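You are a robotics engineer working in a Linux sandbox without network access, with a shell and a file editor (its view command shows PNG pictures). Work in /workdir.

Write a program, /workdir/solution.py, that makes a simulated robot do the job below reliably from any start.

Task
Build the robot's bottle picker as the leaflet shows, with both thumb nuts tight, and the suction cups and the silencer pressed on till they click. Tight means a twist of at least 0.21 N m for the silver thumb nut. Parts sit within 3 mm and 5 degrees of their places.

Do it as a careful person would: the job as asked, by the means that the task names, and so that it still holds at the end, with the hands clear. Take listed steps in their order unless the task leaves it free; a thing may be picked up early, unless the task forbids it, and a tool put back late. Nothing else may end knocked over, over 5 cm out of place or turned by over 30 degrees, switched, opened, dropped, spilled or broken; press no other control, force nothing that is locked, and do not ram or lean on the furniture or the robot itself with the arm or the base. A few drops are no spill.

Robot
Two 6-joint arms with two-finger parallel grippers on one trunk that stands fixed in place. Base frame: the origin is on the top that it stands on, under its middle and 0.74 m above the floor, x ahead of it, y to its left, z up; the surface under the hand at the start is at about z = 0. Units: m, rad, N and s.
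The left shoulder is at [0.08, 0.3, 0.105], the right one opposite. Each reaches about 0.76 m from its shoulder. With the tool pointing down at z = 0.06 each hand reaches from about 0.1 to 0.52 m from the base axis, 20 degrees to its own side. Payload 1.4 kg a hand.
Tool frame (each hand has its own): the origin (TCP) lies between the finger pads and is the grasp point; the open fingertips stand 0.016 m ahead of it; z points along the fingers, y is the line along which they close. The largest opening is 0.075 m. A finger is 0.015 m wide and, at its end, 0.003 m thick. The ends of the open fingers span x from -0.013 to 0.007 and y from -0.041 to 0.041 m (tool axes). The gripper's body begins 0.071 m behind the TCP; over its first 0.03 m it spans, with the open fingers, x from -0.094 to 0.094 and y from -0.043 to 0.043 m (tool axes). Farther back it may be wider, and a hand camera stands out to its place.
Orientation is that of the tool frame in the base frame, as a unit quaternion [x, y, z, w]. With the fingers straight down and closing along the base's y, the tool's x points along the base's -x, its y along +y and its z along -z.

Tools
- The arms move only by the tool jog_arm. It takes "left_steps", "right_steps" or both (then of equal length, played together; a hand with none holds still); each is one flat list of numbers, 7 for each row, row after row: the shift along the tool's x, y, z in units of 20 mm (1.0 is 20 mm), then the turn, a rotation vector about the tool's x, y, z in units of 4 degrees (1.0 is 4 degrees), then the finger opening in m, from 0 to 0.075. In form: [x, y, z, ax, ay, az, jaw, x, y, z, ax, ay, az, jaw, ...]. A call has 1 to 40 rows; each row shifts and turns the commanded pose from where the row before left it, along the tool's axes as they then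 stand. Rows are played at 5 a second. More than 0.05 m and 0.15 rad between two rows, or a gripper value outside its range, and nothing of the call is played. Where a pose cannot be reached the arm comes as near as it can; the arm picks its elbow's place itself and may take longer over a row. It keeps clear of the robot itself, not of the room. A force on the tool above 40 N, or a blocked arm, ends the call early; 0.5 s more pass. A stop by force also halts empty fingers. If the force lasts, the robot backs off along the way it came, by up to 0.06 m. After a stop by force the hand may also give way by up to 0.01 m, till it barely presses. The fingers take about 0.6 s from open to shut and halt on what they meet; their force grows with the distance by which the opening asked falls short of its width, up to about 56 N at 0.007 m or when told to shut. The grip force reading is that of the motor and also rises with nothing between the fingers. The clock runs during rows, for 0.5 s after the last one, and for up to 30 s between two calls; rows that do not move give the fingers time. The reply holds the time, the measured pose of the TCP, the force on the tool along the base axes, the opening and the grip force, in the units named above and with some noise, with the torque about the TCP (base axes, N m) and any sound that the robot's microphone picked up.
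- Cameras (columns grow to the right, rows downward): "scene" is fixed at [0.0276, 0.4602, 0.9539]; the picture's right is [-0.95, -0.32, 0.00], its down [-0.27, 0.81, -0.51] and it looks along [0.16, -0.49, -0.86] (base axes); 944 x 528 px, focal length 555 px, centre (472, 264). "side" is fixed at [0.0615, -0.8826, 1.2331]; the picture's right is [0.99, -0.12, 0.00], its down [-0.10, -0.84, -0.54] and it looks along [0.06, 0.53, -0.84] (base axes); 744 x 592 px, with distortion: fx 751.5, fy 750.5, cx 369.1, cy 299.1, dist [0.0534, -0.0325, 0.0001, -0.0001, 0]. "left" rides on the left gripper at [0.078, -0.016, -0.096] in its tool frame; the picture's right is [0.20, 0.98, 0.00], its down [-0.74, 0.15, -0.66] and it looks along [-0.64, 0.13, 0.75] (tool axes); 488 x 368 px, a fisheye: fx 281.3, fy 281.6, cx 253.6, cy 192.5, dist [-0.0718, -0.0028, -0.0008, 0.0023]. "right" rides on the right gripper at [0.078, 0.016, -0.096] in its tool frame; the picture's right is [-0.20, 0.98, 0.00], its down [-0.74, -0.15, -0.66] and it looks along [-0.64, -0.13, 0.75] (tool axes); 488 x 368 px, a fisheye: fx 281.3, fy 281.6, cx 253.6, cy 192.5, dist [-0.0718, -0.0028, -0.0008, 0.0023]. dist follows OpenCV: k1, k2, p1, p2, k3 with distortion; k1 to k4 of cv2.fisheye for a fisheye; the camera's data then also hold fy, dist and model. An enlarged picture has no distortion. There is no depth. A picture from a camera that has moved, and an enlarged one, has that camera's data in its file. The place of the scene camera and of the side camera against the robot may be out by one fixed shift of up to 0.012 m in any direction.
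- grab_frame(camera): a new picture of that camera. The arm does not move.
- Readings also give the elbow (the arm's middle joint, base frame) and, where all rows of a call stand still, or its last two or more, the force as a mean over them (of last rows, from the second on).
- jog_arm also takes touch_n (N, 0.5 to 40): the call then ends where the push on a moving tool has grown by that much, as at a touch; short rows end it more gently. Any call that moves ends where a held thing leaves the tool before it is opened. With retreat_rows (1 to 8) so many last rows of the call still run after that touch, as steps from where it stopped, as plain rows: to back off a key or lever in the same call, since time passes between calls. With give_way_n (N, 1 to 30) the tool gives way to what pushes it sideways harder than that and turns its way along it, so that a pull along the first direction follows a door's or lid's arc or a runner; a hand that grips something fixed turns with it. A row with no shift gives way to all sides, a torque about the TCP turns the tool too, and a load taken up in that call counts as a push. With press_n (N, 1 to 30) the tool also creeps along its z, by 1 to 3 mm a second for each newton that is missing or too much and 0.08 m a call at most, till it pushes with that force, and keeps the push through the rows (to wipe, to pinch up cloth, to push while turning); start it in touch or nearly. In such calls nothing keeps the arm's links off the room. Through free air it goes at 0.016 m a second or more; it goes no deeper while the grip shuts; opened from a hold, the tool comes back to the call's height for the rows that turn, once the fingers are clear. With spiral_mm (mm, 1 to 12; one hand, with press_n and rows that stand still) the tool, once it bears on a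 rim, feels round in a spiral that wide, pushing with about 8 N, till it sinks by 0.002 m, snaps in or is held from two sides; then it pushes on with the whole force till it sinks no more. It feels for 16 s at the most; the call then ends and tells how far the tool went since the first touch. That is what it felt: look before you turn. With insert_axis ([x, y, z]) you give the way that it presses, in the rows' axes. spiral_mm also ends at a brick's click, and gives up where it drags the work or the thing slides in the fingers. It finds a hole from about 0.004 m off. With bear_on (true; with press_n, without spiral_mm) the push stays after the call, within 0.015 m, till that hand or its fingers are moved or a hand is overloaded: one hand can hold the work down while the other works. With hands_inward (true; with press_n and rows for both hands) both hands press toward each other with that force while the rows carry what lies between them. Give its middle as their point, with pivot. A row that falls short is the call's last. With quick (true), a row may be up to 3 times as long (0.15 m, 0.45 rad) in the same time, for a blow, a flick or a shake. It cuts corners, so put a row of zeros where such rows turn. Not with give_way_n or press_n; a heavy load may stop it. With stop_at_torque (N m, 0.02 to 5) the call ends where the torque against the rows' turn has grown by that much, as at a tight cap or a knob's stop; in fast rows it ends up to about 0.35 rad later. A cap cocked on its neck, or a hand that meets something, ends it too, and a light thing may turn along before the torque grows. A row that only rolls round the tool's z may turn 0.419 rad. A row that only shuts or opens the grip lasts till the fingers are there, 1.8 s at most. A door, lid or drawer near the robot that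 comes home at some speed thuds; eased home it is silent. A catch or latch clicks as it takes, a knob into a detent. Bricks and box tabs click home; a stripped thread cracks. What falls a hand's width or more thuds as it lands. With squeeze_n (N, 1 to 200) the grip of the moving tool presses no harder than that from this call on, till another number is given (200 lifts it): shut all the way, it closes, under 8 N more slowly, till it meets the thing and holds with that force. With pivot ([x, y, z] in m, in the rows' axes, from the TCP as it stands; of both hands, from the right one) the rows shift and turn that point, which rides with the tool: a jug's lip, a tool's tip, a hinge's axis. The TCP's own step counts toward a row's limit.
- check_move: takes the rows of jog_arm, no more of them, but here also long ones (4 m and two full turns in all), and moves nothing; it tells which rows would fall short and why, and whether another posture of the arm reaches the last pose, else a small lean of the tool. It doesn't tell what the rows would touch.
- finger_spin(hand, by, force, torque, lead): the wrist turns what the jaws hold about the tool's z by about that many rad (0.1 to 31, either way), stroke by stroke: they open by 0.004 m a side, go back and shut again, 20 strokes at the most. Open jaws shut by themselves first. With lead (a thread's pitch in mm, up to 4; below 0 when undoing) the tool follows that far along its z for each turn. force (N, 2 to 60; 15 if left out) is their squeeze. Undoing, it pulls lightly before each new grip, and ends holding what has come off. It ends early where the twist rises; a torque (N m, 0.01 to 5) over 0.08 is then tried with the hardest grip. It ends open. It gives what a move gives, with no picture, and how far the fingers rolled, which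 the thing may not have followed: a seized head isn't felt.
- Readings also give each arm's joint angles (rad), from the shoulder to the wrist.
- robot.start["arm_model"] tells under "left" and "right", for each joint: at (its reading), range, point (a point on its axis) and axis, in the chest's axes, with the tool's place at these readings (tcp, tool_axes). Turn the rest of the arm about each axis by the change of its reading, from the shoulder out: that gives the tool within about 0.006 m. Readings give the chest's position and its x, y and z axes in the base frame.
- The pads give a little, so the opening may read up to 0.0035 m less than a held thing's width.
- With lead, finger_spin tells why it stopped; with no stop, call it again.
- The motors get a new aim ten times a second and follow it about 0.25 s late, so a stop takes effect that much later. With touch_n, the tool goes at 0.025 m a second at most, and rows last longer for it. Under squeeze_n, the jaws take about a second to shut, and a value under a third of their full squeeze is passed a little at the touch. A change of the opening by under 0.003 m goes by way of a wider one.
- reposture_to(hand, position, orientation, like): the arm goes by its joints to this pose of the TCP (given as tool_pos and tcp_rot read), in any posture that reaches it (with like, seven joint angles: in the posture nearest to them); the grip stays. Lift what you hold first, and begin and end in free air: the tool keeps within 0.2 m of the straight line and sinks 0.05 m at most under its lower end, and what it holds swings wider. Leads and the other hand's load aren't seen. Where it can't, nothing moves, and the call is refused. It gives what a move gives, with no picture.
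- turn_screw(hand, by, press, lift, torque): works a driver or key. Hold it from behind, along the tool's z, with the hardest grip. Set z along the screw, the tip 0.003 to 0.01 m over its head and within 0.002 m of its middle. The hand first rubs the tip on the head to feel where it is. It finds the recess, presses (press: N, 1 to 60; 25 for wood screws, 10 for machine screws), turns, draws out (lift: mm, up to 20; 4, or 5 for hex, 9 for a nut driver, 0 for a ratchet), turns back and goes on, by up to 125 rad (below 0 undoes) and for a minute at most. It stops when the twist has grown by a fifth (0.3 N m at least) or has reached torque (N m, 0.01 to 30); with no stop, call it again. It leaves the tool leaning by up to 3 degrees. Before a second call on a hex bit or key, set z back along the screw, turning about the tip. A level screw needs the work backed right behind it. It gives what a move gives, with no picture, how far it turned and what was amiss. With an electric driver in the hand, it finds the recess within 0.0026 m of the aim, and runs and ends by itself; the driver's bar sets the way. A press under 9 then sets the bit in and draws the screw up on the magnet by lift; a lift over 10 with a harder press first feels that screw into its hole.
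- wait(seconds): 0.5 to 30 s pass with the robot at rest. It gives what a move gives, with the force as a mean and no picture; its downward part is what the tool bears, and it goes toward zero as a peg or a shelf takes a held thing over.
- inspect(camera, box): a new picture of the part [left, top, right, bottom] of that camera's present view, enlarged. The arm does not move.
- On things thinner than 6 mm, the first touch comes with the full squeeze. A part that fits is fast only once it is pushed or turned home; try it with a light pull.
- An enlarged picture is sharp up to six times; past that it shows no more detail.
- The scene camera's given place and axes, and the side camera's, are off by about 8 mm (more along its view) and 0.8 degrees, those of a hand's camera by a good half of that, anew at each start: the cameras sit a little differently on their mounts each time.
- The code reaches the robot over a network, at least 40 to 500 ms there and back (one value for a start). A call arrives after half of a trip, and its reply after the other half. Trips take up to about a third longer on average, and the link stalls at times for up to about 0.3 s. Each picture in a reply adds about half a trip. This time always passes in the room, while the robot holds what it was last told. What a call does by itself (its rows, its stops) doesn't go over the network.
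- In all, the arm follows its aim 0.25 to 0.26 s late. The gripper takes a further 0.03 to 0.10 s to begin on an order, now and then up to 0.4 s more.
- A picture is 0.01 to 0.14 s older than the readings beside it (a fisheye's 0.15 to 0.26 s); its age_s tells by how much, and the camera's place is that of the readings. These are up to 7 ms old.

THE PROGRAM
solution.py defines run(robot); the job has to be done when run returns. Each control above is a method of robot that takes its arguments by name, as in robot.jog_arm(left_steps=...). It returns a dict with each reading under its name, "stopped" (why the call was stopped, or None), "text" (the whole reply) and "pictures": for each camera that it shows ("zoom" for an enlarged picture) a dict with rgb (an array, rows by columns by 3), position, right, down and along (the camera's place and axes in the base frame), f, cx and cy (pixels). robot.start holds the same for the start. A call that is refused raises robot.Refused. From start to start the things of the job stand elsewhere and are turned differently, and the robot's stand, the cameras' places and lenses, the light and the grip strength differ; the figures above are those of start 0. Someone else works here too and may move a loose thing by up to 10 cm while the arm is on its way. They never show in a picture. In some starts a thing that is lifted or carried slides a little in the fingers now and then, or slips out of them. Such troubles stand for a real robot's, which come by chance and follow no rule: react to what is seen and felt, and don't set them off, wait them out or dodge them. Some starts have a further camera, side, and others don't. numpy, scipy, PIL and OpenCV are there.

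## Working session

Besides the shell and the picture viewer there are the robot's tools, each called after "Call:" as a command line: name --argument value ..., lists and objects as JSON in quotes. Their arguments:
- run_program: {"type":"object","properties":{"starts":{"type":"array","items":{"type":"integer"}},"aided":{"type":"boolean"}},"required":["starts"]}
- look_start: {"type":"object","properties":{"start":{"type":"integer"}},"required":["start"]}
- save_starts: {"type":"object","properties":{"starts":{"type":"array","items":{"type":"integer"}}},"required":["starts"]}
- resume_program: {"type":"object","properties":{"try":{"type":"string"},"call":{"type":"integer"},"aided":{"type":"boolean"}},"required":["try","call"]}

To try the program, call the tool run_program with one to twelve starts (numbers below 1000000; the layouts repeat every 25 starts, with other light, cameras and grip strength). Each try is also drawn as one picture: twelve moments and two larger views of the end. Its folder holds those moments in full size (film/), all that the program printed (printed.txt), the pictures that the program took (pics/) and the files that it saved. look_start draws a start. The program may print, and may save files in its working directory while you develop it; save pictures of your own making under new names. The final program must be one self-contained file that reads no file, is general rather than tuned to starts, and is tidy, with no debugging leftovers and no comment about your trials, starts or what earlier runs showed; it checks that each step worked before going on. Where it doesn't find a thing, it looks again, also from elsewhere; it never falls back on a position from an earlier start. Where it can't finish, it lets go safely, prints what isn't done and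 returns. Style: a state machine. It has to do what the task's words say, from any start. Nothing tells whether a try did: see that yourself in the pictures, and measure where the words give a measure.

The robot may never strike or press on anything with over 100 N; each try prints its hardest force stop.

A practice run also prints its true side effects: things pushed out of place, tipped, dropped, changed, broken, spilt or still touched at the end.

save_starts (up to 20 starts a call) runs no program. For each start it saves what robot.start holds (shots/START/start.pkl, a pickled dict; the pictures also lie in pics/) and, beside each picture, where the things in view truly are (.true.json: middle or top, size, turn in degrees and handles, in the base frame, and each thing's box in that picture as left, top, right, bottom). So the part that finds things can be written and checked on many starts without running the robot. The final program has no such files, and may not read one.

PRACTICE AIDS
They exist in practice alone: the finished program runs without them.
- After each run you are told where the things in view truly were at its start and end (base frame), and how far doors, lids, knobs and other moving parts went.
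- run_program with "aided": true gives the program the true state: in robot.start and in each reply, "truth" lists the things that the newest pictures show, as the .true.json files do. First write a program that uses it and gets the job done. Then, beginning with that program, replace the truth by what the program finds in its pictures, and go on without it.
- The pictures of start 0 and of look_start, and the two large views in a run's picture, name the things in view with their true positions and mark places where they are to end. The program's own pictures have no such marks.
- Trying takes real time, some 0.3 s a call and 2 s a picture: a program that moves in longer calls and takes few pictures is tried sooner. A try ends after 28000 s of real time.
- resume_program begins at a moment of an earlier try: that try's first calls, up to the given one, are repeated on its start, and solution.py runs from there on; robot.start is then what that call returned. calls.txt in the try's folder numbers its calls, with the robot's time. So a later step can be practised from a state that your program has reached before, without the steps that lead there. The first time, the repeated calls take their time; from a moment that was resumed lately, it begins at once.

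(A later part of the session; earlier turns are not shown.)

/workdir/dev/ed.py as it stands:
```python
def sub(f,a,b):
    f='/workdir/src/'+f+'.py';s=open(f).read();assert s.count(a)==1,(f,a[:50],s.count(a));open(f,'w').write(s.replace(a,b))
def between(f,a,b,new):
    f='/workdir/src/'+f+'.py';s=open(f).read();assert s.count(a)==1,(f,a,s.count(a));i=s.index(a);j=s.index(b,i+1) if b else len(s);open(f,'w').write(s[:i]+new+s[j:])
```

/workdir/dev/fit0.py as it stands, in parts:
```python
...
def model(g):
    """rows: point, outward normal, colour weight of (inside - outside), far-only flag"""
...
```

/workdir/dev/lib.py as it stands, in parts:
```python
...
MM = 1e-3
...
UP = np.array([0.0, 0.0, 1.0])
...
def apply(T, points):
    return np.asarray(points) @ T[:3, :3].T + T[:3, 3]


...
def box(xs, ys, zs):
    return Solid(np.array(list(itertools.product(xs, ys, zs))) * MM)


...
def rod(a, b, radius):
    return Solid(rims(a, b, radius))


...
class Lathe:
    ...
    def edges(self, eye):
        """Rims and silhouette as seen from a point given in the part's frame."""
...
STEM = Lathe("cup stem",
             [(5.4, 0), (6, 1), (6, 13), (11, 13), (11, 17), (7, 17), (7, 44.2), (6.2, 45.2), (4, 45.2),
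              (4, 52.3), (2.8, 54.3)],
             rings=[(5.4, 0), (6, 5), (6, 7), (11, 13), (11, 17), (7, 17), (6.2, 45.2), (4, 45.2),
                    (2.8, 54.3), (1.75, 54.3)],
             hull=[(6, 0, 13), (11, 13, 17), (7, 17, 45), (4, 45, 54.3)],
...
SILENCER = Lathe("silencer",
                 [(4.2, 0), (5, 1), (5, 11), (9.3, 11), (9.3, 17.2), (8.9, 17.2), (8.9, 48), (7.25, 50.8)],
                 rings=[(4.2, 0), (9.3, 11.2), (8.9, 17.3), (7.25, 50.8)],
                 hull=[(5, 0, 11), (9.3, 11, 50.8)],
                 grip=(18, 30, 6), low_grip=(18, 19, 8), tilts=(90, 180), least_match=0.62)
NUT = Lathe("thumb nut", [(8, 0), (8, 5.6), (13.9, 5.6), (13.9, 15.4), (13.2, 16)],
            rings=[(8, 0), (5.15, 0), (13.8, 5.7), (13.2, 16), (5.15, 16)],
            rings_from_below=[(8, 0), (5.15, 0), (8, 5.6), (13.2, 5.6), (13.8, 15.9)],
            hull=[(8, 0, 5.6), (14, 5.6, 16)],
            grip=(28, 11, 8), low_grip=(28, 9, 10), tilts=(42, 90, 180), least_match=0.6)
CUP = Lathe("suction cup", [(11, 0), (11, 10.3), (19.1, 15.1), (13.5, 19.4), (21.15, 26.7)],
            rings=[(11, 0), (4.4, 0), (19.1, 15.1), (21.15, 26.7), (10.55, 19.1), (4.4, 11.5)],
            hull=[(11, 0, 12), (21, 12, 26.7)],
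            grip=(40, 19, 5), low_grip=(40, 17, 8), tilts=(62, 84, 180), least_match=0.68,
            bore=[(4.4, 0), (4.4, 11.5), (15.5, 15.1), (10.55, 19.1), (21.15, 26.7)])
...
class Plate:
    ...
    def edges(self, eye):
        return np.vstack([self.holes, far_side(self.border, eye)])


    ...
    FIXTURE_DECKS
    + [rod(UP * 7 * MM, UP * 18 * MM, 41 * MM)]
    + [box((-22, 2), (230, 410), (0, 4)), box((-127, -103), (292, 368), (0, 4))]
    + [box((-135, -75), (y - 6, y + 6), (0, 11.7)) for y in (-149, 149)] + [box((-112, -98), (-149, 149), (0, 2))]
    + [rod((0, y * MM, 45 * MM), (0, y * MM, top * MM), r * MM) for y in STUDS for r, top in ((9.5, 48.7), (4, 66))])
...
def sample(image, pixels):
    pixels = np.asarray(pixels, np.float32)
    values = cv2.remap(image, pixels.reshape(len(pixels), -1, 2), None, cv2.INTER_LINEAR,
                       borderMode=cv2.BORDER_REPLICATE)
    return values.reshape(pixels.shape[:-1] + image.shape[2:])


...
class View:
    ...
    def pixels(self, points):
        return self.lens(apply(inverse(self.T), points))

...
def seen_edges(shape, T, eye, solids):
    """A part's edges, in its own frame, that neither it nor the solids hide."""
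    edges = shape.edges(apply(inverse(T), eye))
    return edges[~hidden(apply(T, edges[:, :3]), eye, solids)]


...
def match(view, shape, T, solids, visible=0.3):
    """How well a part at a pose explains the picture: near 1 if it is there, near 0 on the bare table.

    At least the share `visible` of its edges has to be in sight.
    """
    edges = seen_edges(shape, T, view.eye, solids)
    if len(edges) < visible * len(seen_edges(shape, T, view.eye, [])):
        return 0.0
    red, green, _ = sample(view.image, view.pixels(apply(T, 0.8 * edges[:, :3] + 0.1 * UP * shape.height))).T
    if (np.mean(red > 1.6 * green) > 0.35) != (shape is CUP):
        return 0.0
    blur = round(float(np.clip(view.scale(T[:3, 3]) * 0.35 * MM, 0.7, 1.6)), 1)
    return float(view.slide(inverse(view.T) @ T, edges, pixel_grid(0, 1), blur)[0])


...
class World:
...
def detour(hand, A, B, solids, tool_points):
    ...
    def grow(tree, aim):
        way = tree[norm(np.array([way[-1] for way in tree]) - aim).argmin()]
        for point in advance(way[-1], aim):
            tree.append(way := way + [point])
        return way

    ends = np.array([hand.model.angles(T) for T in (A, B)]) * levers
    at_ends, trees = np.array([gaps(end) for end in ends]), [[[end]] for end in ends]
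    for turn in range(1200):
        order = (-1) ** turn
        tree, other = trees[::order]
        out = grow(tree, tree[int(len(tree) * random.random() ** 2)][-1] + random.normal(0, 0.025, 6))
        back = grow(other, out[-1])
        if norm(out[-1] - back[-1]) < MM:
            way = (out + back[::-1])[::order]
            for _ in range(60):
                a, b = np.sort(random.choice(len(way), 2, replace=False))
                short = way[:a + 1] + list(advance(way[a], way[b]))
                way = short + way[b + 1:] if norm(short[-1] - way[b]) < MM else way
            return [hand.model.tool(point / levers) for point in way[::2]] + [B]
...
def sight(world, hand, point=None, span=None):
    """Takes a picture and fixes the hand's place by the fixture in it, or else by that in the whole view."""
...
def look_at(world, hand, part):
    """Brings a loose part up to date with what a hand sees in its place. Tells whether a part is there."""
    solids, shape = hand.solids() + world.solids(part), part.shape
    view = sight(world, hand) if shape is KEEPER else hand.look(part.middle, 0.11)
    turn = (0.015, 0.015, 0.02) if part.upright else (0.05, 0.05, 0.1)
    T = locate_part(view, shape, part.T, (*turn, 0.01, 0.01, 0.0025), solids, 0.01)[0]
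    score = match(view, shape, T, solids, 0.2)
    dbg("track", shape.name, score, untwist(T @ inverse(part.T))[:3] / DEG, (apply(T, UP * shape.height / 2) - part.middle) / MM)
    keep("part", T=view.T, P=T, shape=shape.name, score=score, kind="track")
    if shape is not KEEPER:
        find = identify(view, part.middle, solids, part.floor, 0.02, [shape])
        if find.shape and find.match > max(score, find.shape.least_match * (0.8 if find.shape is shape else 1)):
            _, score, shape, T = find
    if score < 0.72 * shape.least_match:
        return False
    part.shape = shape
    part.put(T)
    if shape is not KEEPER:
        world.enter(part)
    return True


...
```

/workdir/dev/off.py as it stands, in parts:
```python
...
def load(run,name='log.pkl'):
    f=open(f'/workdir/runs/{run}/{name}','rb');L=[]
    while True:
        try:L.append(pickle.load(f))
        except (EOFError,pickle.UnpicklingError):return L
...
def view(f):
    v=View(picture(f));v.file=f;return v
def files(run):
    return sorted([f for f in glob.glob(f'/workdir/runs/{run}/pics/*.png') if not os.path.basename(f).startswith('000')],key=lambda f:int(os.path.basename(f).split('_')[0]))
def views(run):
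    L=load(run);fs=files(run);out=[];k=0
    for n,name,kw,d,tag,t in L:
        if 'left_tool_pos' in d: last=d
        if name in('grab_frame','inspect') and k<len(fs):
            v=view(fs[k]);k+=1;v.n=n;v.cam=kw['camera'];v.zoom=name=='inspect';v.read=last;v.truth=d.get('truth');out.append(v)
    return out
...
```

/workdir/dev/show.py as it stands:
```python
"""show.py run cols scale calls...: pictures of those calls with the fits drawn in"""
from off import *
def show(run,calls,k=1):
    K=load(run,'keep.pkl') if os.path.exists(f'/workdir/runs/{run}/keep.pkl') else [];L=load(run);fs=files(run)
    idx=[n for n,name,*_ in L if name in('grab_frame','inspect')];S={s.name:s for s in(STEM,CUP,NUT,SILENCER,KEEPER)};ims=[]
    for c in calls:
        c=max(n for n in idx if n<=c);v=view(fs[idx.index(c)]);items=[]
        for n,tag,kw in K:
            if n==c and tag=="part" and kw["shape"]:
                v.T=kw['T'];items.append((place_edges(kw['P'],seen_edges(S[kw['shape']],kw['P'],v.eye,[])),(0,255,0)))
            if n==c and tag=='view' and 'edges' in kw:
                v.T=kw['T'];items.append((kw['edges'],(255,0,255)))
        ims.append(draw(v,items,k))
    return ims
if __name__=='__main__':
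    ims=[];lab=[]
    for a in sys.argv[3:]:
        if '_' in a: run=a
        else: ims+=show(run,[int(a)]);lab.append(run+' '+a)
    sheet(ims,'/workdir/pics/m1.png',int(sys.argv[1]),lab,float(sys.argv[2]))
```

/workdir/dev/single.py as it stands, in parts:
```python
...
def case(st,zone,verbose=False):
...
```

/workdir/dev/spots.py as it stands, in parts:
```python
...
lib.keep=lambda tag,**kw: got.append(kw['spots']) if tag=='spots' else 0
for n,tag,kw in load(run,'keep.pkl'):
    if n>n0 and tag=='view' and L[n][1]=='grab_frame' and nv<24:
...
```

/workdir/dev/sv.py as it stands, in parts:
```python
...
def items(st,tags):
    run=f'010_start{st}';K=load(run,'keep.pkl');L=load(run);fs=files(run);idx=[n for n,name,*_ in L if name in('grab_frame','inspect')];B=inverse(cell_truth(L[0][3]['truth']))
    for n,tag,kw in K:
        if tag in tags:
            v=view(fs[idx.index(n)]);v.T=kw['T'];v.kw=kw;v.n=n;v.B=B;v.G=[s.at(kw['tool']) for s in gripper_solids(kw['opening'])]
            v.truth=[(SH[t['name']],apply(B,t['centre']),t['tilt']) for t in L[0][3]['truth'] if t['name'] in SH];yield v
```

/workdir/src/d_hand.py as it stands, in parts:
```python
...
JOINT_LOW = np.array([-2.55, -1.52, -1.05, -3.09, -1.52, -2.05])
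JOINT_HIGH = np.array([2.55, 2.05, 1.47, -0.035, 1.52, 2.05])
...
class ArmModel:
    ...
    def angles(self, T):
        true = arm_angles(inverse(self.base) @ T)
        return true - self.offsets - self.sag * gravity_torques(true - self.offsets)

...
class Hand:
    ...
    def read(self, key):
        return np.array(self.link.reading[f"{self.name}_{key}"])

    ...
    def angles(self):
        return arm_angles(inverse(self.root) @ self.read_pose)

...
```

```bash
cd /workdir/dev && cat > t24.py <<'E'
from single import *
import copy
Q=[]
class Stop(BaseException):pass
def rec(hand,A,B,solids,pts):
    l=hand.link;hand.link=hand.other.link=None;Q.append((st,copy.deepcopy(hand),A,B,solids,pts));hand.link=hand.other.link=l
    if sum(q[0]==st for q in Q)>=4:raise Stop
lib.detour=rec
for st in (3,7,23,31,44,66,68,82,85,110,125,126,141):
    try:case(st,'back')
    except Stop:pass
Q=[q for k,q in enumerate(Q) if k==0 or Q[k-1][0]!=q[0] or (k>2 and Q[k-3][0]==q[0])]
for q in Q:q[1].lens=q[1].other.lens=None;print(q[0],q[1].model.angles(q[2]),q[1].model.angles(q[3]))
pickle.dump(Q,open('/tmp/Q.pkl','wb'))
E
python3 t24.py
```

```text
3 [ 1.45  0.12  0.01 -0.15  0.    0.  ] [-1.71  0.6  -0.38 -0.24 -0.    1.18]
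3 [-1.7   0.57 -0.17 -0.42 -0.    1.44] [-0.61 -0.42  0.89 -2.07 -0.96 -0.  ]
7 [-2.45 -0.31  0.99 -0.52 -0.2   0.87] [-0.76  0.27  0.   -0.4  -0.24  2.  ]
23 [ 2.05 -0.23  0.97 -0.52  0.14 -0.56] [ 0.74  0.27  0.07 -0.57  0.76 -1.87]
31 [ 2.31 -0.24  1.   -0.41  0.18 -1.28] [ 1.13 -0.26  0.99 -1.43  0.23  1.18]
31 [ 2.31 -0.24  1.   -0.41  0.18 -1.28] [ 1.07  0.2   0.31 -0.53 -0.04  1.55]
44 [ 2.05 -0.34  0.94 -0.85 -0.11 -0.43] [ 0.74  0.27  0.07 -0.57  0.76 -1.87]
44 [ 2.05 -0.34  0.94 -0.85 -0.11 -0.43] [-0.74  0.37  0.18 -0.37 -0.18  0.72]
66 [-1.45  0.12  0.01 -0.15 -0.    0.  ] [ 2.43 -0.19  0.76 -0.76 -0.5   1.35]
68 [ 2.31 -0.17  1.02 -0.49  0.24 -0.56] [ 0.74  0.27  0.07 -0.57  0.76 -1.87]
82 [ 2.44 -0.36  0.97 -0.62 -0.    1.08] [ 0.74  0.27  0.07 -0.57  0.76 -1.87]
85 [ 1.67  0.97 -0.78 -0.2   0.   -0.43] [-1.09  0.08  0.59 -0.88  0.71  1.28]
110 [-2.36  0.12  0.64 -0.51  0.03 -0.1 ] [-0.74  0.27  0.07 -0.57 -0.76  1.87]
110 [-2.36  0.12  0.64 -0.51  0.03 -0.1 ] [-0.98  0.24  0.36 -0.59 -0.26  1.5 ]
125 [ 1.45  0.12  0.01 -0.15  0.    0.  ] [-2.51 -0.15  0.73 -0.51  0.43 -1.36]
126 [ 1.45  0.12  0.01 -0.15  0.    0.  ] [-2.51  0.32  0.45 -0.17 -0.05  0.07]
126 [ 1.45  0.12  0.01 -0.15 -0.    0.  ] [-2.36  0.29  0.49 -0.2  -0.19  0.28]
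141 [ 1.45  0.12  0.01 -0.15 -0.    0.  ] [-1.75  0.32  0.17 -1.07  0.4   0.96]
```

```bash
cd /workdir/dev && cat > t25.py <<'E'
from mock import *
import inspect
Q=pickle.load(open('/tmp/Q.pkl','rb'));src=inspect.getsource(lib.detour)
old="tree[int(len(tree) * random.random() ** 2)][-1] + random.normal(0, 0.025, 6)"
V={'base':old,
'uni':"random.uniform(JOINT_LOW, JOINT_HIGH) * levers",
'wide':"tree[random.integers(len(tree))][-1] + random.normal(0, 0.08, 6)",
'root':"tree[0][0] + random.normal(0, random.uniform(0.01, 0.15), 6)",
'pull':"tree[0][0] + random.normal(0, random.uniform(0.01, 0.15), 6) + random.uniform(0, 0.5) * (other[0][0] - tree[0][0])",
'sparse':"tree[random.integers(len(tree))][-1] + random.normal(0, 0.12, 6) * (random.random(6) < 0.4)",
}
for name in sys.argv[1:]:
    G=vars(lib).copy();exec(src.replace(old,V[name]),G);out=[];tt=0
    for st,h,A,B,so,p in Q:
        t=time.time();w=G['detour'](h,A,B,so,p);out.append('%s/%.0f'%(w and len(w) or '--',time.time()-t));tt+=time.time()-t
    print(name,' '.join(out),int(tt),flush=True)
E
(OMP_NUM_THREADS=1 timeout 570 python3 t25.py base uni wide & OMP_NUM_THREADS=1 timeout 570 python3 t25.py root pull sparse; wait)
```

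```text
root 75/3 56/1 60/6 49/2 52/3 70/7 58/4 88/3 111/4 62/2 61/4 79/3 78/2 63/3 101/7 --/8 --/12 77/4 76
base 81/3 54/1 --/8 --/7 --/8 --/8 50/3 79/4 103/4 --/7 --/8 92/3 --/8 --/9 --/10 --/7 --/10 78/5 111
pull 72/3 55/2 57/2 54/1 51/2 46/1 57/1 78/4 105/6 56/1 81/4 81/2 71/2 73/5 94/4 --/8 103/7 77/8 63
sparse 84/2 54/2 73/3 55/1 68/2 48/3 59/2 80/2 106/5 53/4 65/1 81/3 67/2 58/2 100/5 104/4 101/4 77/4 48
uni 76/2 54/2 61/2 89/9 56/5 67/2 80/8 104/10 102/4 88/7 78/3 87/3 78/6 --/10 100/4 106/4 105/10 88/5 97
wide 75/2 56/1 52/3 60/2 54/3 50/2 74/2 87/3 103/6 68/2 66/2 86/2 73/2 61/2 96/4 125/6 104/8 105/4 56
```

```bash
cd /workdir && python3 - <<'E'
exec(open('/workdir/dev/ed.py').read())
sub('e_world',"        out = grow(tree, tree[int(len(tree) * random.random() ** 2)][-1] + random.normal(0, 0.025, 6))","        out = grow(tree, tree[random.integers(len(tree))][-1] + random.normal(0, 0.12, 6) * (random.random(6) < 0.4))")
E
python3 dev/build.py lib; cd dev; (OMP_NUM_THREADS=1 timeout 400 python3 single.py 0 100 back 7 23 31 66 68 82 > /tmp/a.txt 2>&1 & OMP_NUM_THREADS=1 timeout 400 python3 single.py 100 200 back 110 124 125 126 141 > /tmp/b.txt 2>&1; wait); cat /tmp/a.txt /tmp/b.txt | cut -c1-250 | head -70; cd ..; python3 dev/build.py dev
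```

```text
7 ok    cup base [-59. 289.] cell [-344.  239.] r 0.12 tilt 0 gap 30 cpu 7 parked [1, 1] {'detour detour: 73': 1}
23 ok   stem base [ -16. -254.] cell [-351. -304.] r 0.09 tilt 98 gap 21 cpu 8 parked [1, 1] {'detour detour: 55': 1}
31 ok    nut base [ -49. -291.] cell [-384. -541.] r 0.11 tilt 42 gap 30 cpu 9 parked [1, 1] {'detour detour: 68': 1}
66 ok   ncer base [-37. -56.] cell [-322. -306.] r 0.26 tilt 0 gap 5 cpu 32 parked [1, 1] {'fetch is no free way': 1, 'detour detour: 106': 1, 'detour detour: 79': 1}
68 ok   ncer base [ -21. -303.] cell [-356. -253.] r 0.08 tilt 90 gap 18 cpu 10 parked [1, 1] {'detour detour: 53': 1}
82 ok   stem base [ -11. -175.] cell [-346. -425.] r 0.14 tilt 98 gap 24 cpu 9 parked [1, 1] {'detour detour: 65': 1}
back 6 of 100
110 ok   ncer base [-45. 182.] cell [-380.  -68.] r 0.16 tilt 90 gap 30 cpu 8 parked [1, 1] {'detour detour: 67': 1}
124 ok    cup base [-21.  80.] cell [-306.  -70.] r 0.23 tilt 0 gap 10 cpu 4 parked [1, 1] {'fetch is no free way': 1}
125 ok    cup base [-34.  99.] cell [-369.  -51.] r 0.22 tilt 62 gap 30 cpu 15 parked [1, 1] {'detour detour: 100': 1, 'detour detour: 62': 1}
126 ok   stem base [-32. 252.] cell [-367.  502.] r 0.10 tilt 98 gap 29 cpu 20 parked [1, 1] {'detour detour: 104': 1, 'detour detour: 72': 1}
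141 ok    cup base [  25. -185.] cell [-310. -235.] r 0.12 tilt 62 gap 1 cpu 36 parked [1, 1] {'fetch is no free way': 2, 'detour detour: 77': 1, 'detour detour: 34': 1}
back 5 of 100
```

Call:
run_program --starts '[5209,10469,6261]' --aided true

```text
start 5209: the program ran to its end; ended at 1026 s after 480 calls; force stops 0; side effects: none; picture: runs/031_start5209/film.png
truly, at the start (base frame, m): cup stem middle [0.465, 0.354, 0.027], turned 22.0 degrees; cup stem middle [0.152, 0.096, 0.027], turned 13.0 degrees; cup stem middle [0.414, 0.036, 0.027], turned 172.0 degrees; cup stem middle [0.096, 0.152, 0.027], turned -154.0 degrees; cup stem middle [0.214, 0.337, 0.009], turned 84.0 degrees; cup stem middle [0.184, 0.015, 0.027], turned 86.0 degrees; keeper plate middle [0.23, -0.05, 0.016], turned -90.0 degrees; suction cup middle [0.358, -0.354, 0.014], turned -166.0 degrees; suction cup middle [0.323, -0.275, 0.014], turned 7.0 degrees; suction cup middle [0.177, -0.379, 0.014], turned 94.0 degrees; suction cup middle [0.381, -0.173, 0.014], turned 81.0 degrees; suction cup middle [0.346, -0.458, 0.014], turned -57.0 degrees; suction cup middle [0.422, -0.303, 0.014], turned 2.0 degrees; silver thumb nut middle [0.482, 0.288, 0.008], turned 87.0 degrees; silver thumb nut middle [0.158, -0.321, 0.008], turned 14.0 degrees; exhaust silencer middle [0.437, 0.157, 0.026], turned 0.0 degrees
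truly, at the end (base frame, m): cup stem middle [0.335, 0.075, 0.059], turned 36.0 degrees; cup stem middle [0.335, 0.025, 0.059], turned -33.0 degrees; cup stem middle [0.335, -0.075, 0.059], turned -38.0 degrees; cup stem middle [0.335, -0.025, 0.059], turned 176.0 degrees; cup stem middle [0.335, -0.126, 0.059], turned 54.0 degrees; cup stem middle [0.335, -0.176, 0.059], turned -64.0 degrees; keeper plate middle [0.335, -0.051, 0.053], turned -90.0 degrees; suction cup middle [0.335, -0.075, 0.091], turned -91.0 degrees; suction cup middle [0.335, 0.075, 0.091], turned 37.0 degrees; suction cup middle [0.335, -0.126, 0.091], turned 146.0 degrees; suction cup middle [0.335, 0.025, 0.091], turned 171.0 degrees; suction cup middle [0.335, -0.176, 0.091], turned 48.0 degrees; suction cup middle [0.335, -0.025, 0.091], turned 167.0 degrees; silver thumb nut middle [0.335, 0.125, 0.065], turned -42.0 degrees; silver thumb nut middle [0.335, -0.225, 0.065], turned 26.0 degrees; exhaust silencer middle [0.395, -0.05, 0.06], turned -15.0 degrees
The thumb nut at y = 175 mm is tight at 0.35 N m.
The thumb nut at y = -175 mm is tight at 0.37 N m.
The bottle picker is built.

start 10469: the program ran to its end; ended at 1193 s after 480 calls; force stops 1, the hardest at 40 N; side effects: none; picture: runs/031_start10469/film.png
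truly, at the start (base frame, m): cup stem middle [0.438, -0.097, 0.027], turned 30.0 degrees; cup stem middle [0.209, 0.257, 0.027], turned -119.0 degrees; cup stem middle [0.084, -0.067, 0.027], turned -56.0 degrees; cup stem middle [0.404, 0.249, 0.027], turned 136.0 degrees; cup stem middle [0.503, 0.08, 0.027], turned 10.0 degrees; cup stem middle [0.373, -0.028, 0.027], turned -123.0 degrees; keeper plate middle [0.233, -0.15, 0.016], turned -89.0 degrees; suction cup middle [0.159, -0.393, 0.014], turned -107.0 degrees; suction cup middle [0.379, -0.566, 0.014], turned -145.0 degrees; suction cup middle [0.302, -0.417, 0.014], turned -84.0 degrees; suction cup middle [0.479, -0.541, 0.014], turned 5.0 degrees; suction cup middle [0.383, -0.322, 0.014], turned 105.0 degrees; suction cup middle [0.424, -0.397, 0.014], turned 132.0 degrees; silver thumb nut middle [0.444, 0.059, 0.008], turned 14.0 degrees; silver thumb nut middle [0.148, -0.312, 0.008], turned 47.0 degrees; exhaust silencer middle [0.357, 0.353, 0.026], turned 137.0 degrees
truly, at the end (base frame, m): cup stem middle [0.335, -0.226, 0.059], turned -29.0 degrees; cup stem middle [0.335, -0.074, 0.059], turned 151.0 degrees; cup stem middle [0.335, -0.276, 0.059], turned -102.0 degrees; cup stem middle [0.335, -0.024, 0.059], turned -165.0 degrees; cup stem middle [0.335, -0.125, 0.059], turned -35.0 degrees; cup stem middle [0.335, -0.175, 0.059], turned -94.0 degrees; keeper plate middle [0.335, -0.15, 0.053], turned -90.0 degrees; suction cup middle [0.335, -0.125, 0.091], turned -48.0 degrees; suction cup middle [0.335, -0.276, 0.091], turned 20.0 degrees; suction cup middle [0.335, -0.226, 0.091], turned 21.0 degrees; suction cup middle [0.335, -0.074, 0.091], turned 35.0 degrees; suction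 cup middle [0.335, -0.024, 0.091], turned -120.0 degrees; suction cup middle [0.335, -0.175, 0.091], turned -94.0 degrees; silver thumb nut middle [0.335, 0.025, 0.065], turned 161.0 degrees; silver thumb nut middle [0.335, -0.325, 0.065], turned -105.0 degrees; exhaust silencer middle [0.395, -0.15, 0.06], turned 91.0 degrees
The thumb nut at y = 175 mm is tight at 0.36 N m.
fetch: the right hand did not get the thumb nut
fetch: the right hand did not get the thumb nut
fetch: the right hand did not get the thumb nut
The thumb nut at y = -175 mm is tight at 0.38 N m.
The bottle picker is built.

start 6261: the program ran to its end; ended at 999 s after 440 calls; force stops 0; side effects: none; picture: runs/031_start6261/film.png
truly, at the start (base frame, m): cup stem middle [0.489, 0.387, 0.027], turned 129.0 degrees; cup stem middle [0.315, 0.357, 0.03], turned -131.0 degrees; cup stem middle [0.236, 0.198, 0.027], turned 138.0 degrees; cup stem middle [0.397, 0.092, 0.027], turned 15.0 degrees; cup stem middle [0.187, 0.204, 0.027], turned 173.0 degrees; cup stem middle [0.428, -0.096, 0.027], turned -24.0 degrees; keeper plate middle [0.23, -0.05, 0.016], turned -90.0 degrees; suction cup middle [0.275, -0.443, 0.014], turned 12.0 degrees; suction cup middle [0.466, -0.277, 0.014], turned -20.0 degrees; suction cup middle [0.367, -0.272, 0.014], turned -38.0 degrees; suction cup middle [0.415, -0.349, 0.014], turned 97.0 degrees; suction cup middle [0.129, -0.397, 0.014], turned 132.0 degrees; suction cup middle [0.29, -0.514, 0.014], turned 5.0 degrees; silver thumb nut middle [0.414, 0.249, 0.008], turned 114.0 degrees; silver thumb nut middle [0.278, -0.381, 0.008], turned 174.0 degrees; exhaust silencer middle [0.414, 0.401, 0.026], turned 57.0 degrees
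truly, at the end (base frame, m): cup stem middle [0.335, 0.075, 0.059], turned 173.0 degrees; cup stem middle [0.335, -0.125, 0.059], turned 139.0 degrees; cup stem middle [0.335, 0.025, 0.059], turned 18.0 degrees; cup stem middle [0.335, -0.075, 0.059], turned -150.0 degrees; cup stem middle [0.335, -0.025, 0.059], turned 114.0 degrees; keeper plate middle [0.336, -0.05, 0.053], turned -90.0 degrees; suction cup middle [0.335, -0.125, 0.091], turned 116.0 degrees; suction cup middle [0.335, -0.025, 0.091], turned 160.0 degrees; suction cup middle [0.335, 0.075, 0.091], turned 67.0 degrees; suction cup middle [0.335, -0.075, 0.091], turned -129.0 degrees; suction cup middle [0.335, 0.025, 0.091], turned 56.0 degrees; suction cup middle [0.335, -0.176, 0.091], turned 124.0 degrees; silver thumb nut middle [0.335, 0.125, 0.065], turned -39.0 degrees; silver thumb nut middle [0.335, -0.225, 0.065], turned 34.0 degrees; exhaust silencer middle [0.395, -0.05, 0.06], turned -19.0 degrees
The thumb nut at y = -175 mm is tight at 0.37 N m.
The thumb nut at y = 175 mm is tight at 0.36 N m.
align: the silencer slipped out of the left hand
fetch: the suction cup is not where it was
The bottle picker is built.
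```

```bash
cd /workdir && n=$(grep -n "TROUBLE" runs/031_start10469/dbg.txt | head -1 | cut -d: -f1); sed -n "$((n-14)),$((n+75))p" runs/031_start10469/dbg.txt | grep -v "jog_arm {} \['stops so far: 1, the hardest at 40 N'\]$" | cut -c1-230; grep -n "feet\|model" runs/031_start10469/dbg.txt | cut -c1-300
```

```text
[244] tighten 0.4 [np.float64(0.0), np.float64(0.23), np.float64(0.27), np.float64(0.22), np.float64(0.38), np.float64(0.32), np.float64(0.32), np.float64(0.35), np.float64(0.38), np.float64(0.47)]
[247] STATE check left 620.2
[248] sight left 51 0.75 [ 1.65 -2.58  1.65  0.97 -0.72 -0.82]
[248] check thumb nut at y = 175 mm 0.76 [-0.18  5.5   0.    0.31 -0.46  0.29]
[248] STATE choose left 620.2
[248] grasp right 2.73 [ 42.59 -64.72  13.78] [ 0.22  0.43  0.13 -0.57  0.04 -0.21]
[248] STATE fetch left 620.2
[251] track thumb nut 0.47 [-1.07  0.11  0.  ] [-2.63 -3.37 -3.42]
[251] identify [ 42.59 -64.72  13.78] ('thumb nut', 0.47, array([ 40.54, -67.86,  10.28]), 1)
[251] looked from aside [  87.59 -109.72   72.05] [ 0.16  0.5  -0.17 -0.35  0.04  0.63]
[254]    >> jog_arm {'touch_n': 6} ["stopped in row 7 (right hand): the force on the tool changed by as much as was asked; the commanded pose now lies on the row's line, as far along as the tool got"]
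[254] feel [-1.33 -0.07  1.7 ] [ 1.4 -0.5  1.6]
[255] settle [-1.12 -0.17  1.3 ] 1.31
[256] shut 0.0 [2.  0.2 5.9]
[257] TROUBLE the right hand did not get the thumb nut 
[257] STATE recover right 650.7
[259] STATE choose right 652.8
[259] grasp right 5.68 [ 39.97 -68.1   10.36] [ 0.24  0.42  0.14 -0.57  0.04  0.03]
[259] STATE fetch right 652.8
[262] track thumb nut 0.44 [-0.45  0.37 -0.02] [ 1.17  0.01 -2.1 ]
[262] identify [ 39.97 -68.1   10.36] ('silencer', 0.51, array([ 41.19, -81.26,  39.46]), 2)
[262] looked from aside [  84.97 -113.1    68.88] [ 0.18  0.46 -0.09 -0.38  0.04  0.87]
[265]    >> jog_arm {'touch_n': 6} ["stopped in row 6 (right hand): the force on the tool changed by as much as was asked; the commanded pose now lies on the row's line, as far along as the tool got"]
[265] feel [-1.33 -2.02  3.47] [2.1 0.4 1.5]
[266] feel [-1.01 -2.22  2.19] [-0.5 -1.2  2.3]
[267] settle [-0.95 -1.74  0.87] 2.03
[268] shut 0.0 [0.9 0.  5.9]
[269] TROUBLE the right hand did not get the thumb nut 
[269] STATE recover right 675.5
[271] STATE choose right 677.6
[271] grasp right 6.48 [ 41.14 -68.09   8.26] [ 0.18  0.41  0.17 -0.59  0.04 -0.43]
[271] STATE fetch right 677.6
[274] track thumb nut 0.52 [-0.42 -0.18  0.02] [-0.04  3.05 -3.45]
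[274] identify [ 41.14 -68.09   8.26] ('thumb nut', 0.48, array([ 38.28, -63.78,  10.31]), 34)
[274] looked from aside [  86.14 -113.09   66.89] [ 0.16  0.49 -0.14 -0.37  0.04  0.64]
[277]    >> jog_arm {'touch_n': 6} ["stopped in row 6 (right hand): the force on the tool changed by as much as was asked; the commanded pose now lies on the row's line, as far along as the tool got"]
[277] feel [-0.25  0.04  2.97] [-0.3  0.4  0.1]
[278] feel [-0.13  0.24  2.48] [-0.5 -0.9  4.4]
[279] settle [-0.26  0.34  1.96] 1.07
[280]    >> jog_arm {} ['stops so far: 1, the hardest at 40 N', 'stopped in row 1 (right hand): the force on the tool passed its limit at 40 N (the readings are from after the stop); the commanded pose is now the measured one']
[280] shut 15.4 [1.7 0.5 3.3]
[281] TROUBLE the right hand did not get the thumb nut 
[281] STATE recover right 700.2
[282]    >> reposture_to {'hand': 'left', 'position': [0.0621, 0.5727, 0.153], 'orientation': [-0.66, 0.75, 0.038, 0.02], 'like': [-1.534, 0.098, 0.0, 1.6, 1.361, 1.592, -0.091]} ['stops so far: 1, the hardest at 40 N']
[283]    >> reposture_to {'hand': 'right', 'position': [0.3753, -0.2137, 0.0251], 'orientation': [0.114, 0.993, 0.033, 0.0], 'like': [0.182, 0.405, 0.0, 1.744, 0.977, 1.508, 0.41]} ['stops so far: 1, the hardest at 40 N']
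[283] STATE choose right 702.3
[284]    >> check_move {} ["right hand would fall short: row 7, 8, 12 (row 7: the arm would meet the robot's body; short by 0.003 m and 0.0 rad; another posture of the arm reaches the last pose)"]
[285]    >> check_move {} ["right hand would fall short: row 9, 13 (row 9: the arm would meet the robot's body; short by 0.004 m and 0.0 rad; another posture of the arm reaches the last pose)"]
[286]    >> check_move {} ["right hand would fall short: row 5, 6, 7, 8, 9, 10, 11, 12, 13, 14, 15, 16, 17 (row 5: the arm would meet the robot's body; short by 0.012 m and 0.07 rad; no clear posture reaches the last pose from her
[287]    >> check_move {} ["right hand would fall short: row 5, 7, 8, 9, 12, 13 (row 5: the arm would meet the robot's body; short by 0.004 m and 0.017 rad; another posture of the arm reaches the last pose)"]
[288]    >> check_move {} ["right hand would fall short: row 5, 6, 7, 8, 9, 10, 11, 12, 13, 14, 15, 16, 17 (row 5: the arm would meet the robot's body; short by 0.014 m and 0.105 rad; no clear posture reaches the last pose from he
[289]    >> check_move {} ["right hand would fall short: row 5, 6, 7, 8, 9, 10, 11, 12, 13, 14, 15, 16, 17 (row 5: the arm would meet the robot's body; short by 0.009 m and 0.07 rad; no clear posture reaches the last pose from her
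[290]    >> check_move {} ['every row is in reach']
[290] grasp right 6.19 [-192.02 -159.87    8.51] [-0.36 -0.1   0.9  -0.41 -0.03 -0.66]
[290] STATE fetch right 702.3
[293] track thumb nut 0.79 [-0.67  0.69 -0.01] [ 4.35 -2.73 -0.02]
[293] identify [-192.02 -159.87    8.51] ('thumb nut', 0.85, array([-188.55, -164.48,    5.27]), 0)
[295]    >> jog_arm {'touch_n': 6} ['stops so far: 1, the hardest at 40 N', "stopped in row 6 (right hand): the force on the tool changed by as much as was asked; the commanded pose now lies on the row's line, as far along as the 
[295] feel [-0.9  -0.46  2.86] [0.1 0.  1.2]
[296]    >> jog_arm {'touch_n': 6} ['stops so far: 1, the hardest at 40 N', "stopped in row 2 (right hand): the force on the tool changed by as much as was asked; the commanded pose now lies on the row's line, as far along as the 
[296] feel [-0.9  -0.35  3.06] [ 0.5 -0.5  0. ]
[297] settle [-0.99  0.05  2.55] 1.62
[298] shut 28.0 [ 2.2 -0.9  5.6]
[298] STATE choose right 734.4
[298] STATE set_down right 734.4
[300] sight right 0 0.0 [0. 0. 0. 0. 0. 0.]
[301] sight right 0 0.0 [0. 0. 0. 0. 0. 0.]
[301] hold thumb nut [0.73 0.71] 0.73 [ 1.04 -0.04  7.74  1.41 -0.4  -2.3 ]
[302]    >> jog_arm {'touch_n': 4} ['stops so far: 1, the hardest at 40 N', "stopped in row 7 (right hand): the force on the tool changed by as much as was asked; the commanded pose now lies on the row's line, as far along as the 
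[302] feel [0.26 0.14 1.41] [-0.3 -1.2 -0.2]
[304] STATE choose right 747.2
[304] grasp right 1.15 [-219.83  100.04    8.  ] [ 1.34  0.18  0.48 -0.67  0.05 -0.03]
[304] STATE fetch right 747.2
[307] track thumb nut 0.68 [ 0.01  0.1  -0.  ] [0.5  1.8  1.32]
[307] identify [-219.83  100.04    8.  ] ('thumb nut', 0.65, array([-219.29,  101.94,    9.18]), 0)
[309]    >> jog_arm {'touch_n': 6} ['stops so far: 1, the hardest at 40 N']
[309] feel [0.33 0.43 0.39] [-0.4 -0.1  0.9]
11:[17] model [  8.66  -5.85  -4.99  75.4  -15.6   16.76  -1.45  -8.64   8.66  18.75  10.4   -4.11   3.97   2.37   5.53  -4.68  -2.94   6.89   0.     0.09  -0.11   0.21  -1.93  -0.  ]
20:[34] model [  6.13 -15.42  17.87  -7.67 -40.57  -9.31  -4.86 -14.59   6.14   8.91  13.04   2.72   2.22  -6.7  -11.1   -0.18  -0.37   0.27   0.     0.88   0.31  -1.72  -3.55  -0.  ]
21:[34] feet [array([  -0.  ,   -0.  ,   -6.32, -275.58,  451.44,  105.  ]), array([  -0.  ,   -0.  ,   -8.84, -280.21, -149.51,  105.  ])]
```

```bash
cd /workdir && grep -n "identify" runs/031_start10469/dbg.txt | head -24 | cut -c1-160; n=$(grep "identify" runs/031_start10469/dbg.txt | grep " 42.59" | head -1 | sed 's/^\[\([0-9]*\)\].*/\1/'); cd dev; python3 show.py 3 1 031_start10469 $n 251 274
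```

```text
24:[37] identify [-186.92 -149.63   14.  ] ('thumb nut', 0.87, array([-192.02, -159.87,    8.51]), 0)
25:[38] identify [-173.16 -212.71   14.  ] ('suction cup', 0.87, array([-182.79, -243.53,   12.6 ]), 0)
26:[39] identify [103.24 202.76  14.  ] ('thumb nut', 0.63, array([109.4 , 207.09,  11.5 ]), 0)
27:[40] identify [99.65 51.19 14.  ] ('cup stem', 0.8, array([102.48,  50.98,  29.51]), 0)
28:[41] identify [ -44.89 -221.08   14.  ] ('suction cup', 0.89, array([ -38.92, -269.58,   13.4 ]), 0)
30:[44] identify [  44.78 -421.49   14.  ] ('suction cup', 0.92, array([  44.26, -418.36,   17.3 ]), 0)
31:[45] identify [  91.9  -246.75   14.  ] ('suction cup', 0.94, array([  90.59, -248.19,   15.7 ]), 0)
32:[46] identify [  61.29 -167.39   14.  ] ('suction cup', 0.89, array([  48.61, -171.88,   14.48]), 1)
34:[49] identify [-254.58   80.4    14.  ] ('cup stem', 0.77, array([-252.57,   82.73,   27.8 ]), 0)
35:[50] identify [ 69.53 390.67  14.  ] ('cup stem', 0.71, array([ 69.12, 399.25,  27.86]), 0)
36:[51] identify [-124.96  399.24   14.  ] ('cup stem', 0.77, array([-126.76,  407.88,   27.81]), 0)
38:[54] identify [ 146.64 -389.58   14.  ] ('suction cup', 0.91, array([ 140.8 , -393.86,   19.45]), 0)
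41:[59] identify [175.74 232.11  14.  ] ('cup stem', 0.73, array([168.94, 231.34,  28.07]), 0)
42:[60] identify [ 49.53 118.16  14.  ] ('cup stem', 0.87, array([ 38.18, 121.88,  28.35]), 0)
45:[65] identify [ -82.66 -197.78   14.  ] ('cup stem', 0.41, array([ -82.17, -180.69,   19.07]), 63)
47:[68] identify [ 38.01 -53.39  21.2 ] ('thumb nut', 0.62, array([ 42.59, -64.72,  13.78]), 1)
49:[72] identify [ 23.01 501.73  14.  ] ('silencer', 0.9, array([ 22.71, 501.87,  28.69]), 0)
55:[74] identify [ 69.12 399.25  27.86] ('cup stem', 0.82, array([ 69.19, 397.88,  28.49]), 0)
76:[90] identify [-126.76  407.88   27.81] ('cup stem', 0.92, array([-126.14,  407.43,   28.7 ]), 0)
97:[106] identify [-252.57   82.73   27.8 ] ('cup stem', 0.8, array([-250.94,   81.19,   28.9 ]), 0)
117:[120] identify [102.48  50.98  29.51] ('cup stem', 0.83, array([103.43,  52.58,  27.01]), 0)
137:[135] identify [ 38.18 121.88  28.35] ('cup stem', 0.84, array([ 36.68, 122.05,  28.  ]), 0)
158:[152] identify [168.94 231.34  28.07] ('cup stem', 0.85, array([168.56, 229.69,  27.77]), 0)
198:[183] identify [109.4  207.09  11.5 ] ('thumb nut', 0.69, array([108.48, 208.21,   7.78]), 0)
```

View /workdir/pics/m1.png

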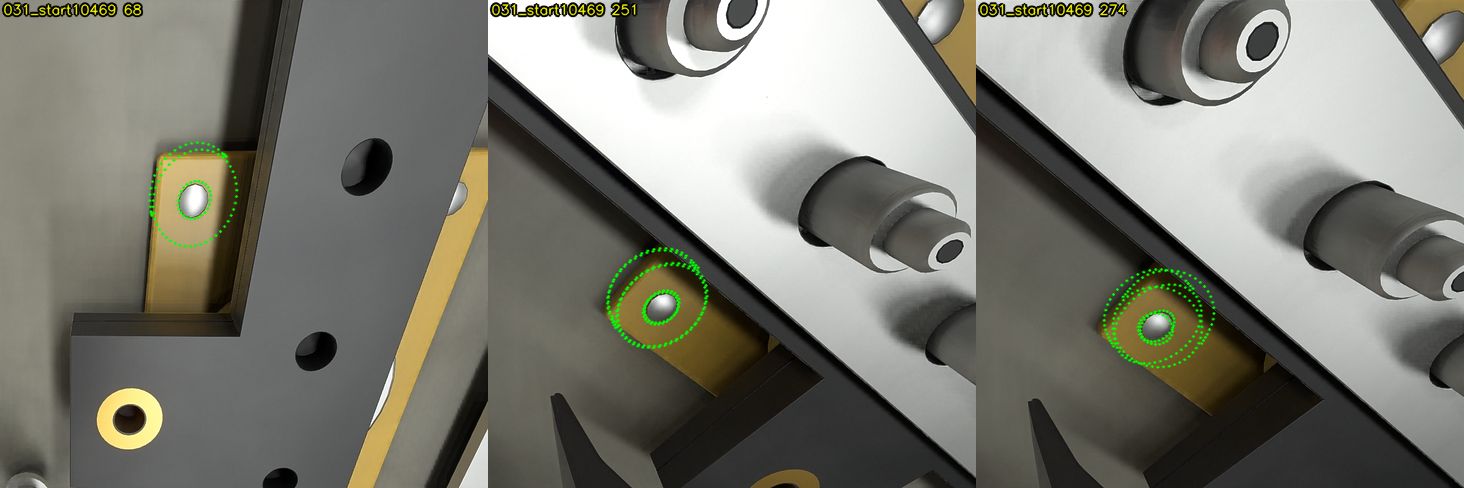

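```bash
cd /workdir/dev && cat > t26.py <<'E'
from off import *
import collections
S={s.name:s for s in(STEM,CUP,NUT,SILENCER)};R=collections.defaultdict(list);TR=collections.defaultdict(list)
runs=[os.path.basename(p) for p in sorted(glob.glob('/workdir/runs/02[34]_*')+glob.glob('/workdir/runs/031_*'))]
for run in runs:
    K=load(run,'keep.pkl');L=load(run);fs=files(run);idx=[n for n,name,*_ in L if name in('grab_frame','inspect')];tr={}
    for n,tag,kw in K:
        if tag=='part' and kw['shape'] in S:
            sh=S[kw['shape']]
            if kw['kind']=='track':tr[n]=kw['score']
            if kw['kind']=='identify' and n in tr:TR[sh.name].append(max(tr[n],kw['score'])/sh.least_match)
            if sh is not CUP and kw['score']>.72*sh.least_match and idx.index(max(m for m in idx if m<=n))<len(fs):
                v=view(fs[idx.index(max(m for m in idx if m<=n))]);v.T=kw['T'];T=kw['P'];e=seen_edges(sh,T,v.eye,[])
                r,g,b=sample(v.image,v.pixels(apply(T,.8*e[:,:3]+.1*UP*sh.height))).T;R[sh.name].append((round(float(np.mean(b<.62*g)),2),run[2:],n,kw['kind']))
for k,v in R.items():print(k,len(v),sorted(v)[::-1][:12],np.median([x[0] for x in v]))
for k,v in TR.items():print(k,len(v),np.sort(v)[:28])
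run='031_start10469';K=load(run,'keep.pkl')
for n,tag,kw in K:
    if tag=='part' and n in(68,251,274) and kw['shape']=='thumb nut':
        e=kw['T'][:3,3];p=apply(kw['P'],UP*.016);print(n,(e+(p-e)*(.008-e[2])/(p-e)[2])*1e3)
E
python3 t26.py
```

```text
thumb nut 356 [(0.81, '1_start10469', 274, 'track'), (0.8, '4_start71', 1094, 'identify'), (0.8, '4_start69', 979, 'identify'), (0.8, '4_start65', 533, 'identify'), (0.79, '4_start64', 284, 'identify'), (0.79, '1_start10469', 251, 'identify'), (0.78, '4_start71', 1069, 'identify'), (0.78, '4_start65', 510, 'identify'), (0.77, '4_start66', 553, 'identify'), (0.77, '1_start10469', 251, 'track'), (0.76, '1_start10469', 262, 'track'), (0.75, '4_start71', 656, 'identify')] 0.0
cup stem 1065 [(0.88, '4_start71', 464, 'identify'), (0.85, '4_start71', 1037, 'identify'), (0.84, '4_start71', 559, 'identify'), (0.82, '4_start71', 627, 'identify'), (0.73, '4_start64', 289, 'identify'), (0.71, '4_start66', 548, 'identify'), (0.71, '4_start64', 1274, 'identify'), (0.2, '4_start71', 573, 'identify'), (0.19, '4_start71', 477, 'identify'), (0.17, '4_start62', 411, 'identify'), (0.12, '4_start69', 370, 'identify'), (0.12, '4_start65', 141, 'identify')] 0.0
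silencer 156 [(1.0, '1_start10469', 262, 'identify'), (0.95, '4_start66', 332, 'identify'), (0.86, '4_start65', 598, 'identify'), (0.55, '4_start62', 492, 'identify'), (0.52, '4_start62', 502, 'identify'), (0.49, '4_start70', 804, 'identify'), (0.38, '4_start64', 561, 'identify'), (0.38, '4_start64', 428, 'identify'), (0.38, '4_start64', 349, 'identify'), (0.31, '4_start64', 697, 'identify'), (0.07, '4_start69', 708, 'check'), (0.07, '3_start44', 391, 'check')] 0.0
cup stem 206 [0.66 0.69 1.17 1.2  1.21 1.21 1.21 1.22 1.24 1.25 1.25 1.27 1.3  1.33 1.33 1.34 1.35 1.35 1.36 1.37 1.37 1.37 1.38 1.38 1.38 1.39 1.39 1.39]
thumb nut 65 [0.45 0.55 0.6  0.61 0.79 0.85 0.86 0.86 0.92 0.95 0.96 0.97 0.97 1.   1.04 1.05 1.07 1.07 1.08 1.11 1.11 1.11 1.11 1.12 1.13 1.15 1.15 1.15]
silencer 29 [0.51 0.64 0.82 0.85 1.15 1.15 1.21 1.21 1.22 1.23 1.24 1.25 1.26 1.28 1.3  1.3  1.31 1.32 1.35 1.35 1.35 1.38 1.4  1.4  1.4  1.42 1.43 1.43]
suction cup 137 [0.69 0.99 1.   1.13 1.13 1.13 1.17 1.18 1.21 1.22 1.23 1.26 1.26 1.27 1.27 1.27 1.27 1.27 1.27 1.27 1.28 1.28 1.28 1.29 1.29 1.29 1.29 1.29]
68 [ 40.86 -62.46   8.  ]
251 [ 41.5  -62.05   8.  ]
251 [ 42.12 -61.94   8.  ]
274 [ 41.86 -61.76   8.  ]
274 [ 42.89 -61.53   8.  ]
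```

```bash
cd /workdir && python3 - <<'E'
exec(open('/workdir/dev/ed.py').read())
sub('c_vision','''    red, green, _ = sample(view.image, view.pixels(apply(T, 0.8 * edges[:, :3] + 0.1 * UP * shape.height))).T
    if (np.mean(red > 1.6 * green) > 0.35) != (shape is CUP):
        return 0.0
''','''    r, g, b = sample(view.image, view.pixels(apply(T, 0.8 * edges[:, :3] + 0.1 * UP * shape.height))).T
    red, yellow = np.mean(r > 1.6 * g) > 0.35, np.mean(b < 0.62 * g) > 0.5
    if not (red if shape is CUP else not red and not yellow):
        return 0.0
''')
sub('c_vision','''    At least the share `visible` of its edges has to be in sight.
''','''    At least the share `visible` of its edges has to be in sight. A cup has to look red, the other parts grey.
''')
sub('b_shapes','''    + [rod(UP * 7 * MM, UP * 18 * MM, 41 * MM)]
''','''    + [rod(UP * 7 * MM, UP * 18 * MM, 41 * MM)]
    + [box((x - 5, x + 5), (y - 5, y + 5), (7, 10)) for x in (-42, 42) for y in (-62, 62)]
''')
sub('e_world','''    if score < 0.72 * shape.least_match:
        return False
''','''    if score < (0.72 + 0.08 * min(part.tries, 2)) * shape.least_match:
        return False
''')
E
python3 dev/build.py lib; cd dev; python3 - <<'E'
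from off import *
# colour cast of the hand cameras over all runs: blue/green of the table and of the brightest greys
out=[]
for d in sorted(glob.glob('/workdir/runs/0[23]*_start*')):
    for h in('left','right'):
        fs=sorted(glob.glob(d+f'/pics/*_{h}.png'))[:2]
        for f in fs[1:]:
            im=cv2.imread(f)[60:200,120:380].astype(float);b,g,r=im.reshape(-1,3).T;ok=g>40;out.append((round(np.median(b[ok]/g[ok]),2),round(np.median(r[ok]/g[ok]),2),d[-12:],h))
out.sort();print(len(out),out[:6],out[-3:]);print(sorted(out,key=lambda o:-o[1])[:4])
E
cat ../exp/drops.py
```

```text
124 [(np.float64(0.85), np.float64(1.05), '/022_start13', 'left'), (np.float64(0.85), np.float64(1.08), '/023_start44', 'left'), (np.float64(0.85), np.float64(1.17), '/023_start43', 'right'), (np.float64(0.86), np.float64(1.04), '/020_start54', 'left'), (np.float64(0.86), np.float64(1.05), '/020_start55', 'right'), (np.float64(0.86), np.float64(1.08), '/022_start12', 'left')] [(np.float64(0.99), np.float64(1.0), '/024_start70', 'left'), (np.float64(1.03), np.float64(0.9), '/020_start61', 'left'), (np.float64(1.03), np.float64(1.04), '30_start7313', 'left')]
[(np.float64(0.85), np.float64(1.17), '/023_start43', 'right'), (np.float64(0.86), np.float64(1.1), '30_start8365', 'left'), (np.float64(0.87), np.float64(1.09), '/022_start12', 'right'), (np.float64(0.87), np.float64(1.09), '/024_start65', 'left')]
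_P={'keeper':0.5,'small':0.27}
_rng=[];_co=close_on;_play=Hand.play;_due={}
def close_on(hand,part,P,grip):
    _co(hand,part,P,grip)
    if not _rng:_rng.append(np.random.default_rng(int(abs(hand.T[0,3])*1e7)))
    r=_rng[0];_due.clear()
    if part.middle[2]<.05 and r.random()<(_P['keeper'] if part.shape is KEEPER else _P['small']):
        _due[hand.name]=r.uniform(.4,1.1) if part.shape is KEEPER else r.uniform(.3,1.05)
        if part.shape is KEEPER:_P['keeper']=0
def _p(self,aims,options):
    if self.held and self.name in _due and len(aims)>6:
        f=_due.pop(self.name);k=min(len(aims)-1,max(2,int(f*len(aims))));a=(aims+aims[-1:]*2)[:k+3]
        rows=self.rows(a,0)[self.name+'_steps'];rows[-1]=rows[-8]=min(.075,self.opening+.014)
        self.link.call('jog_arm',**{self.name+'_steps':rows+[0,0,0,0,0,0,rows[-1]]*2+[0.]*21});self.aim=a[-1]
        dbg('FORCED DROP',self.held.shape.name,f,self.T[:3,3]/MM);return 'the held thing left the tool'
    return _play(self,aims,options)
Hand.play=_p
```

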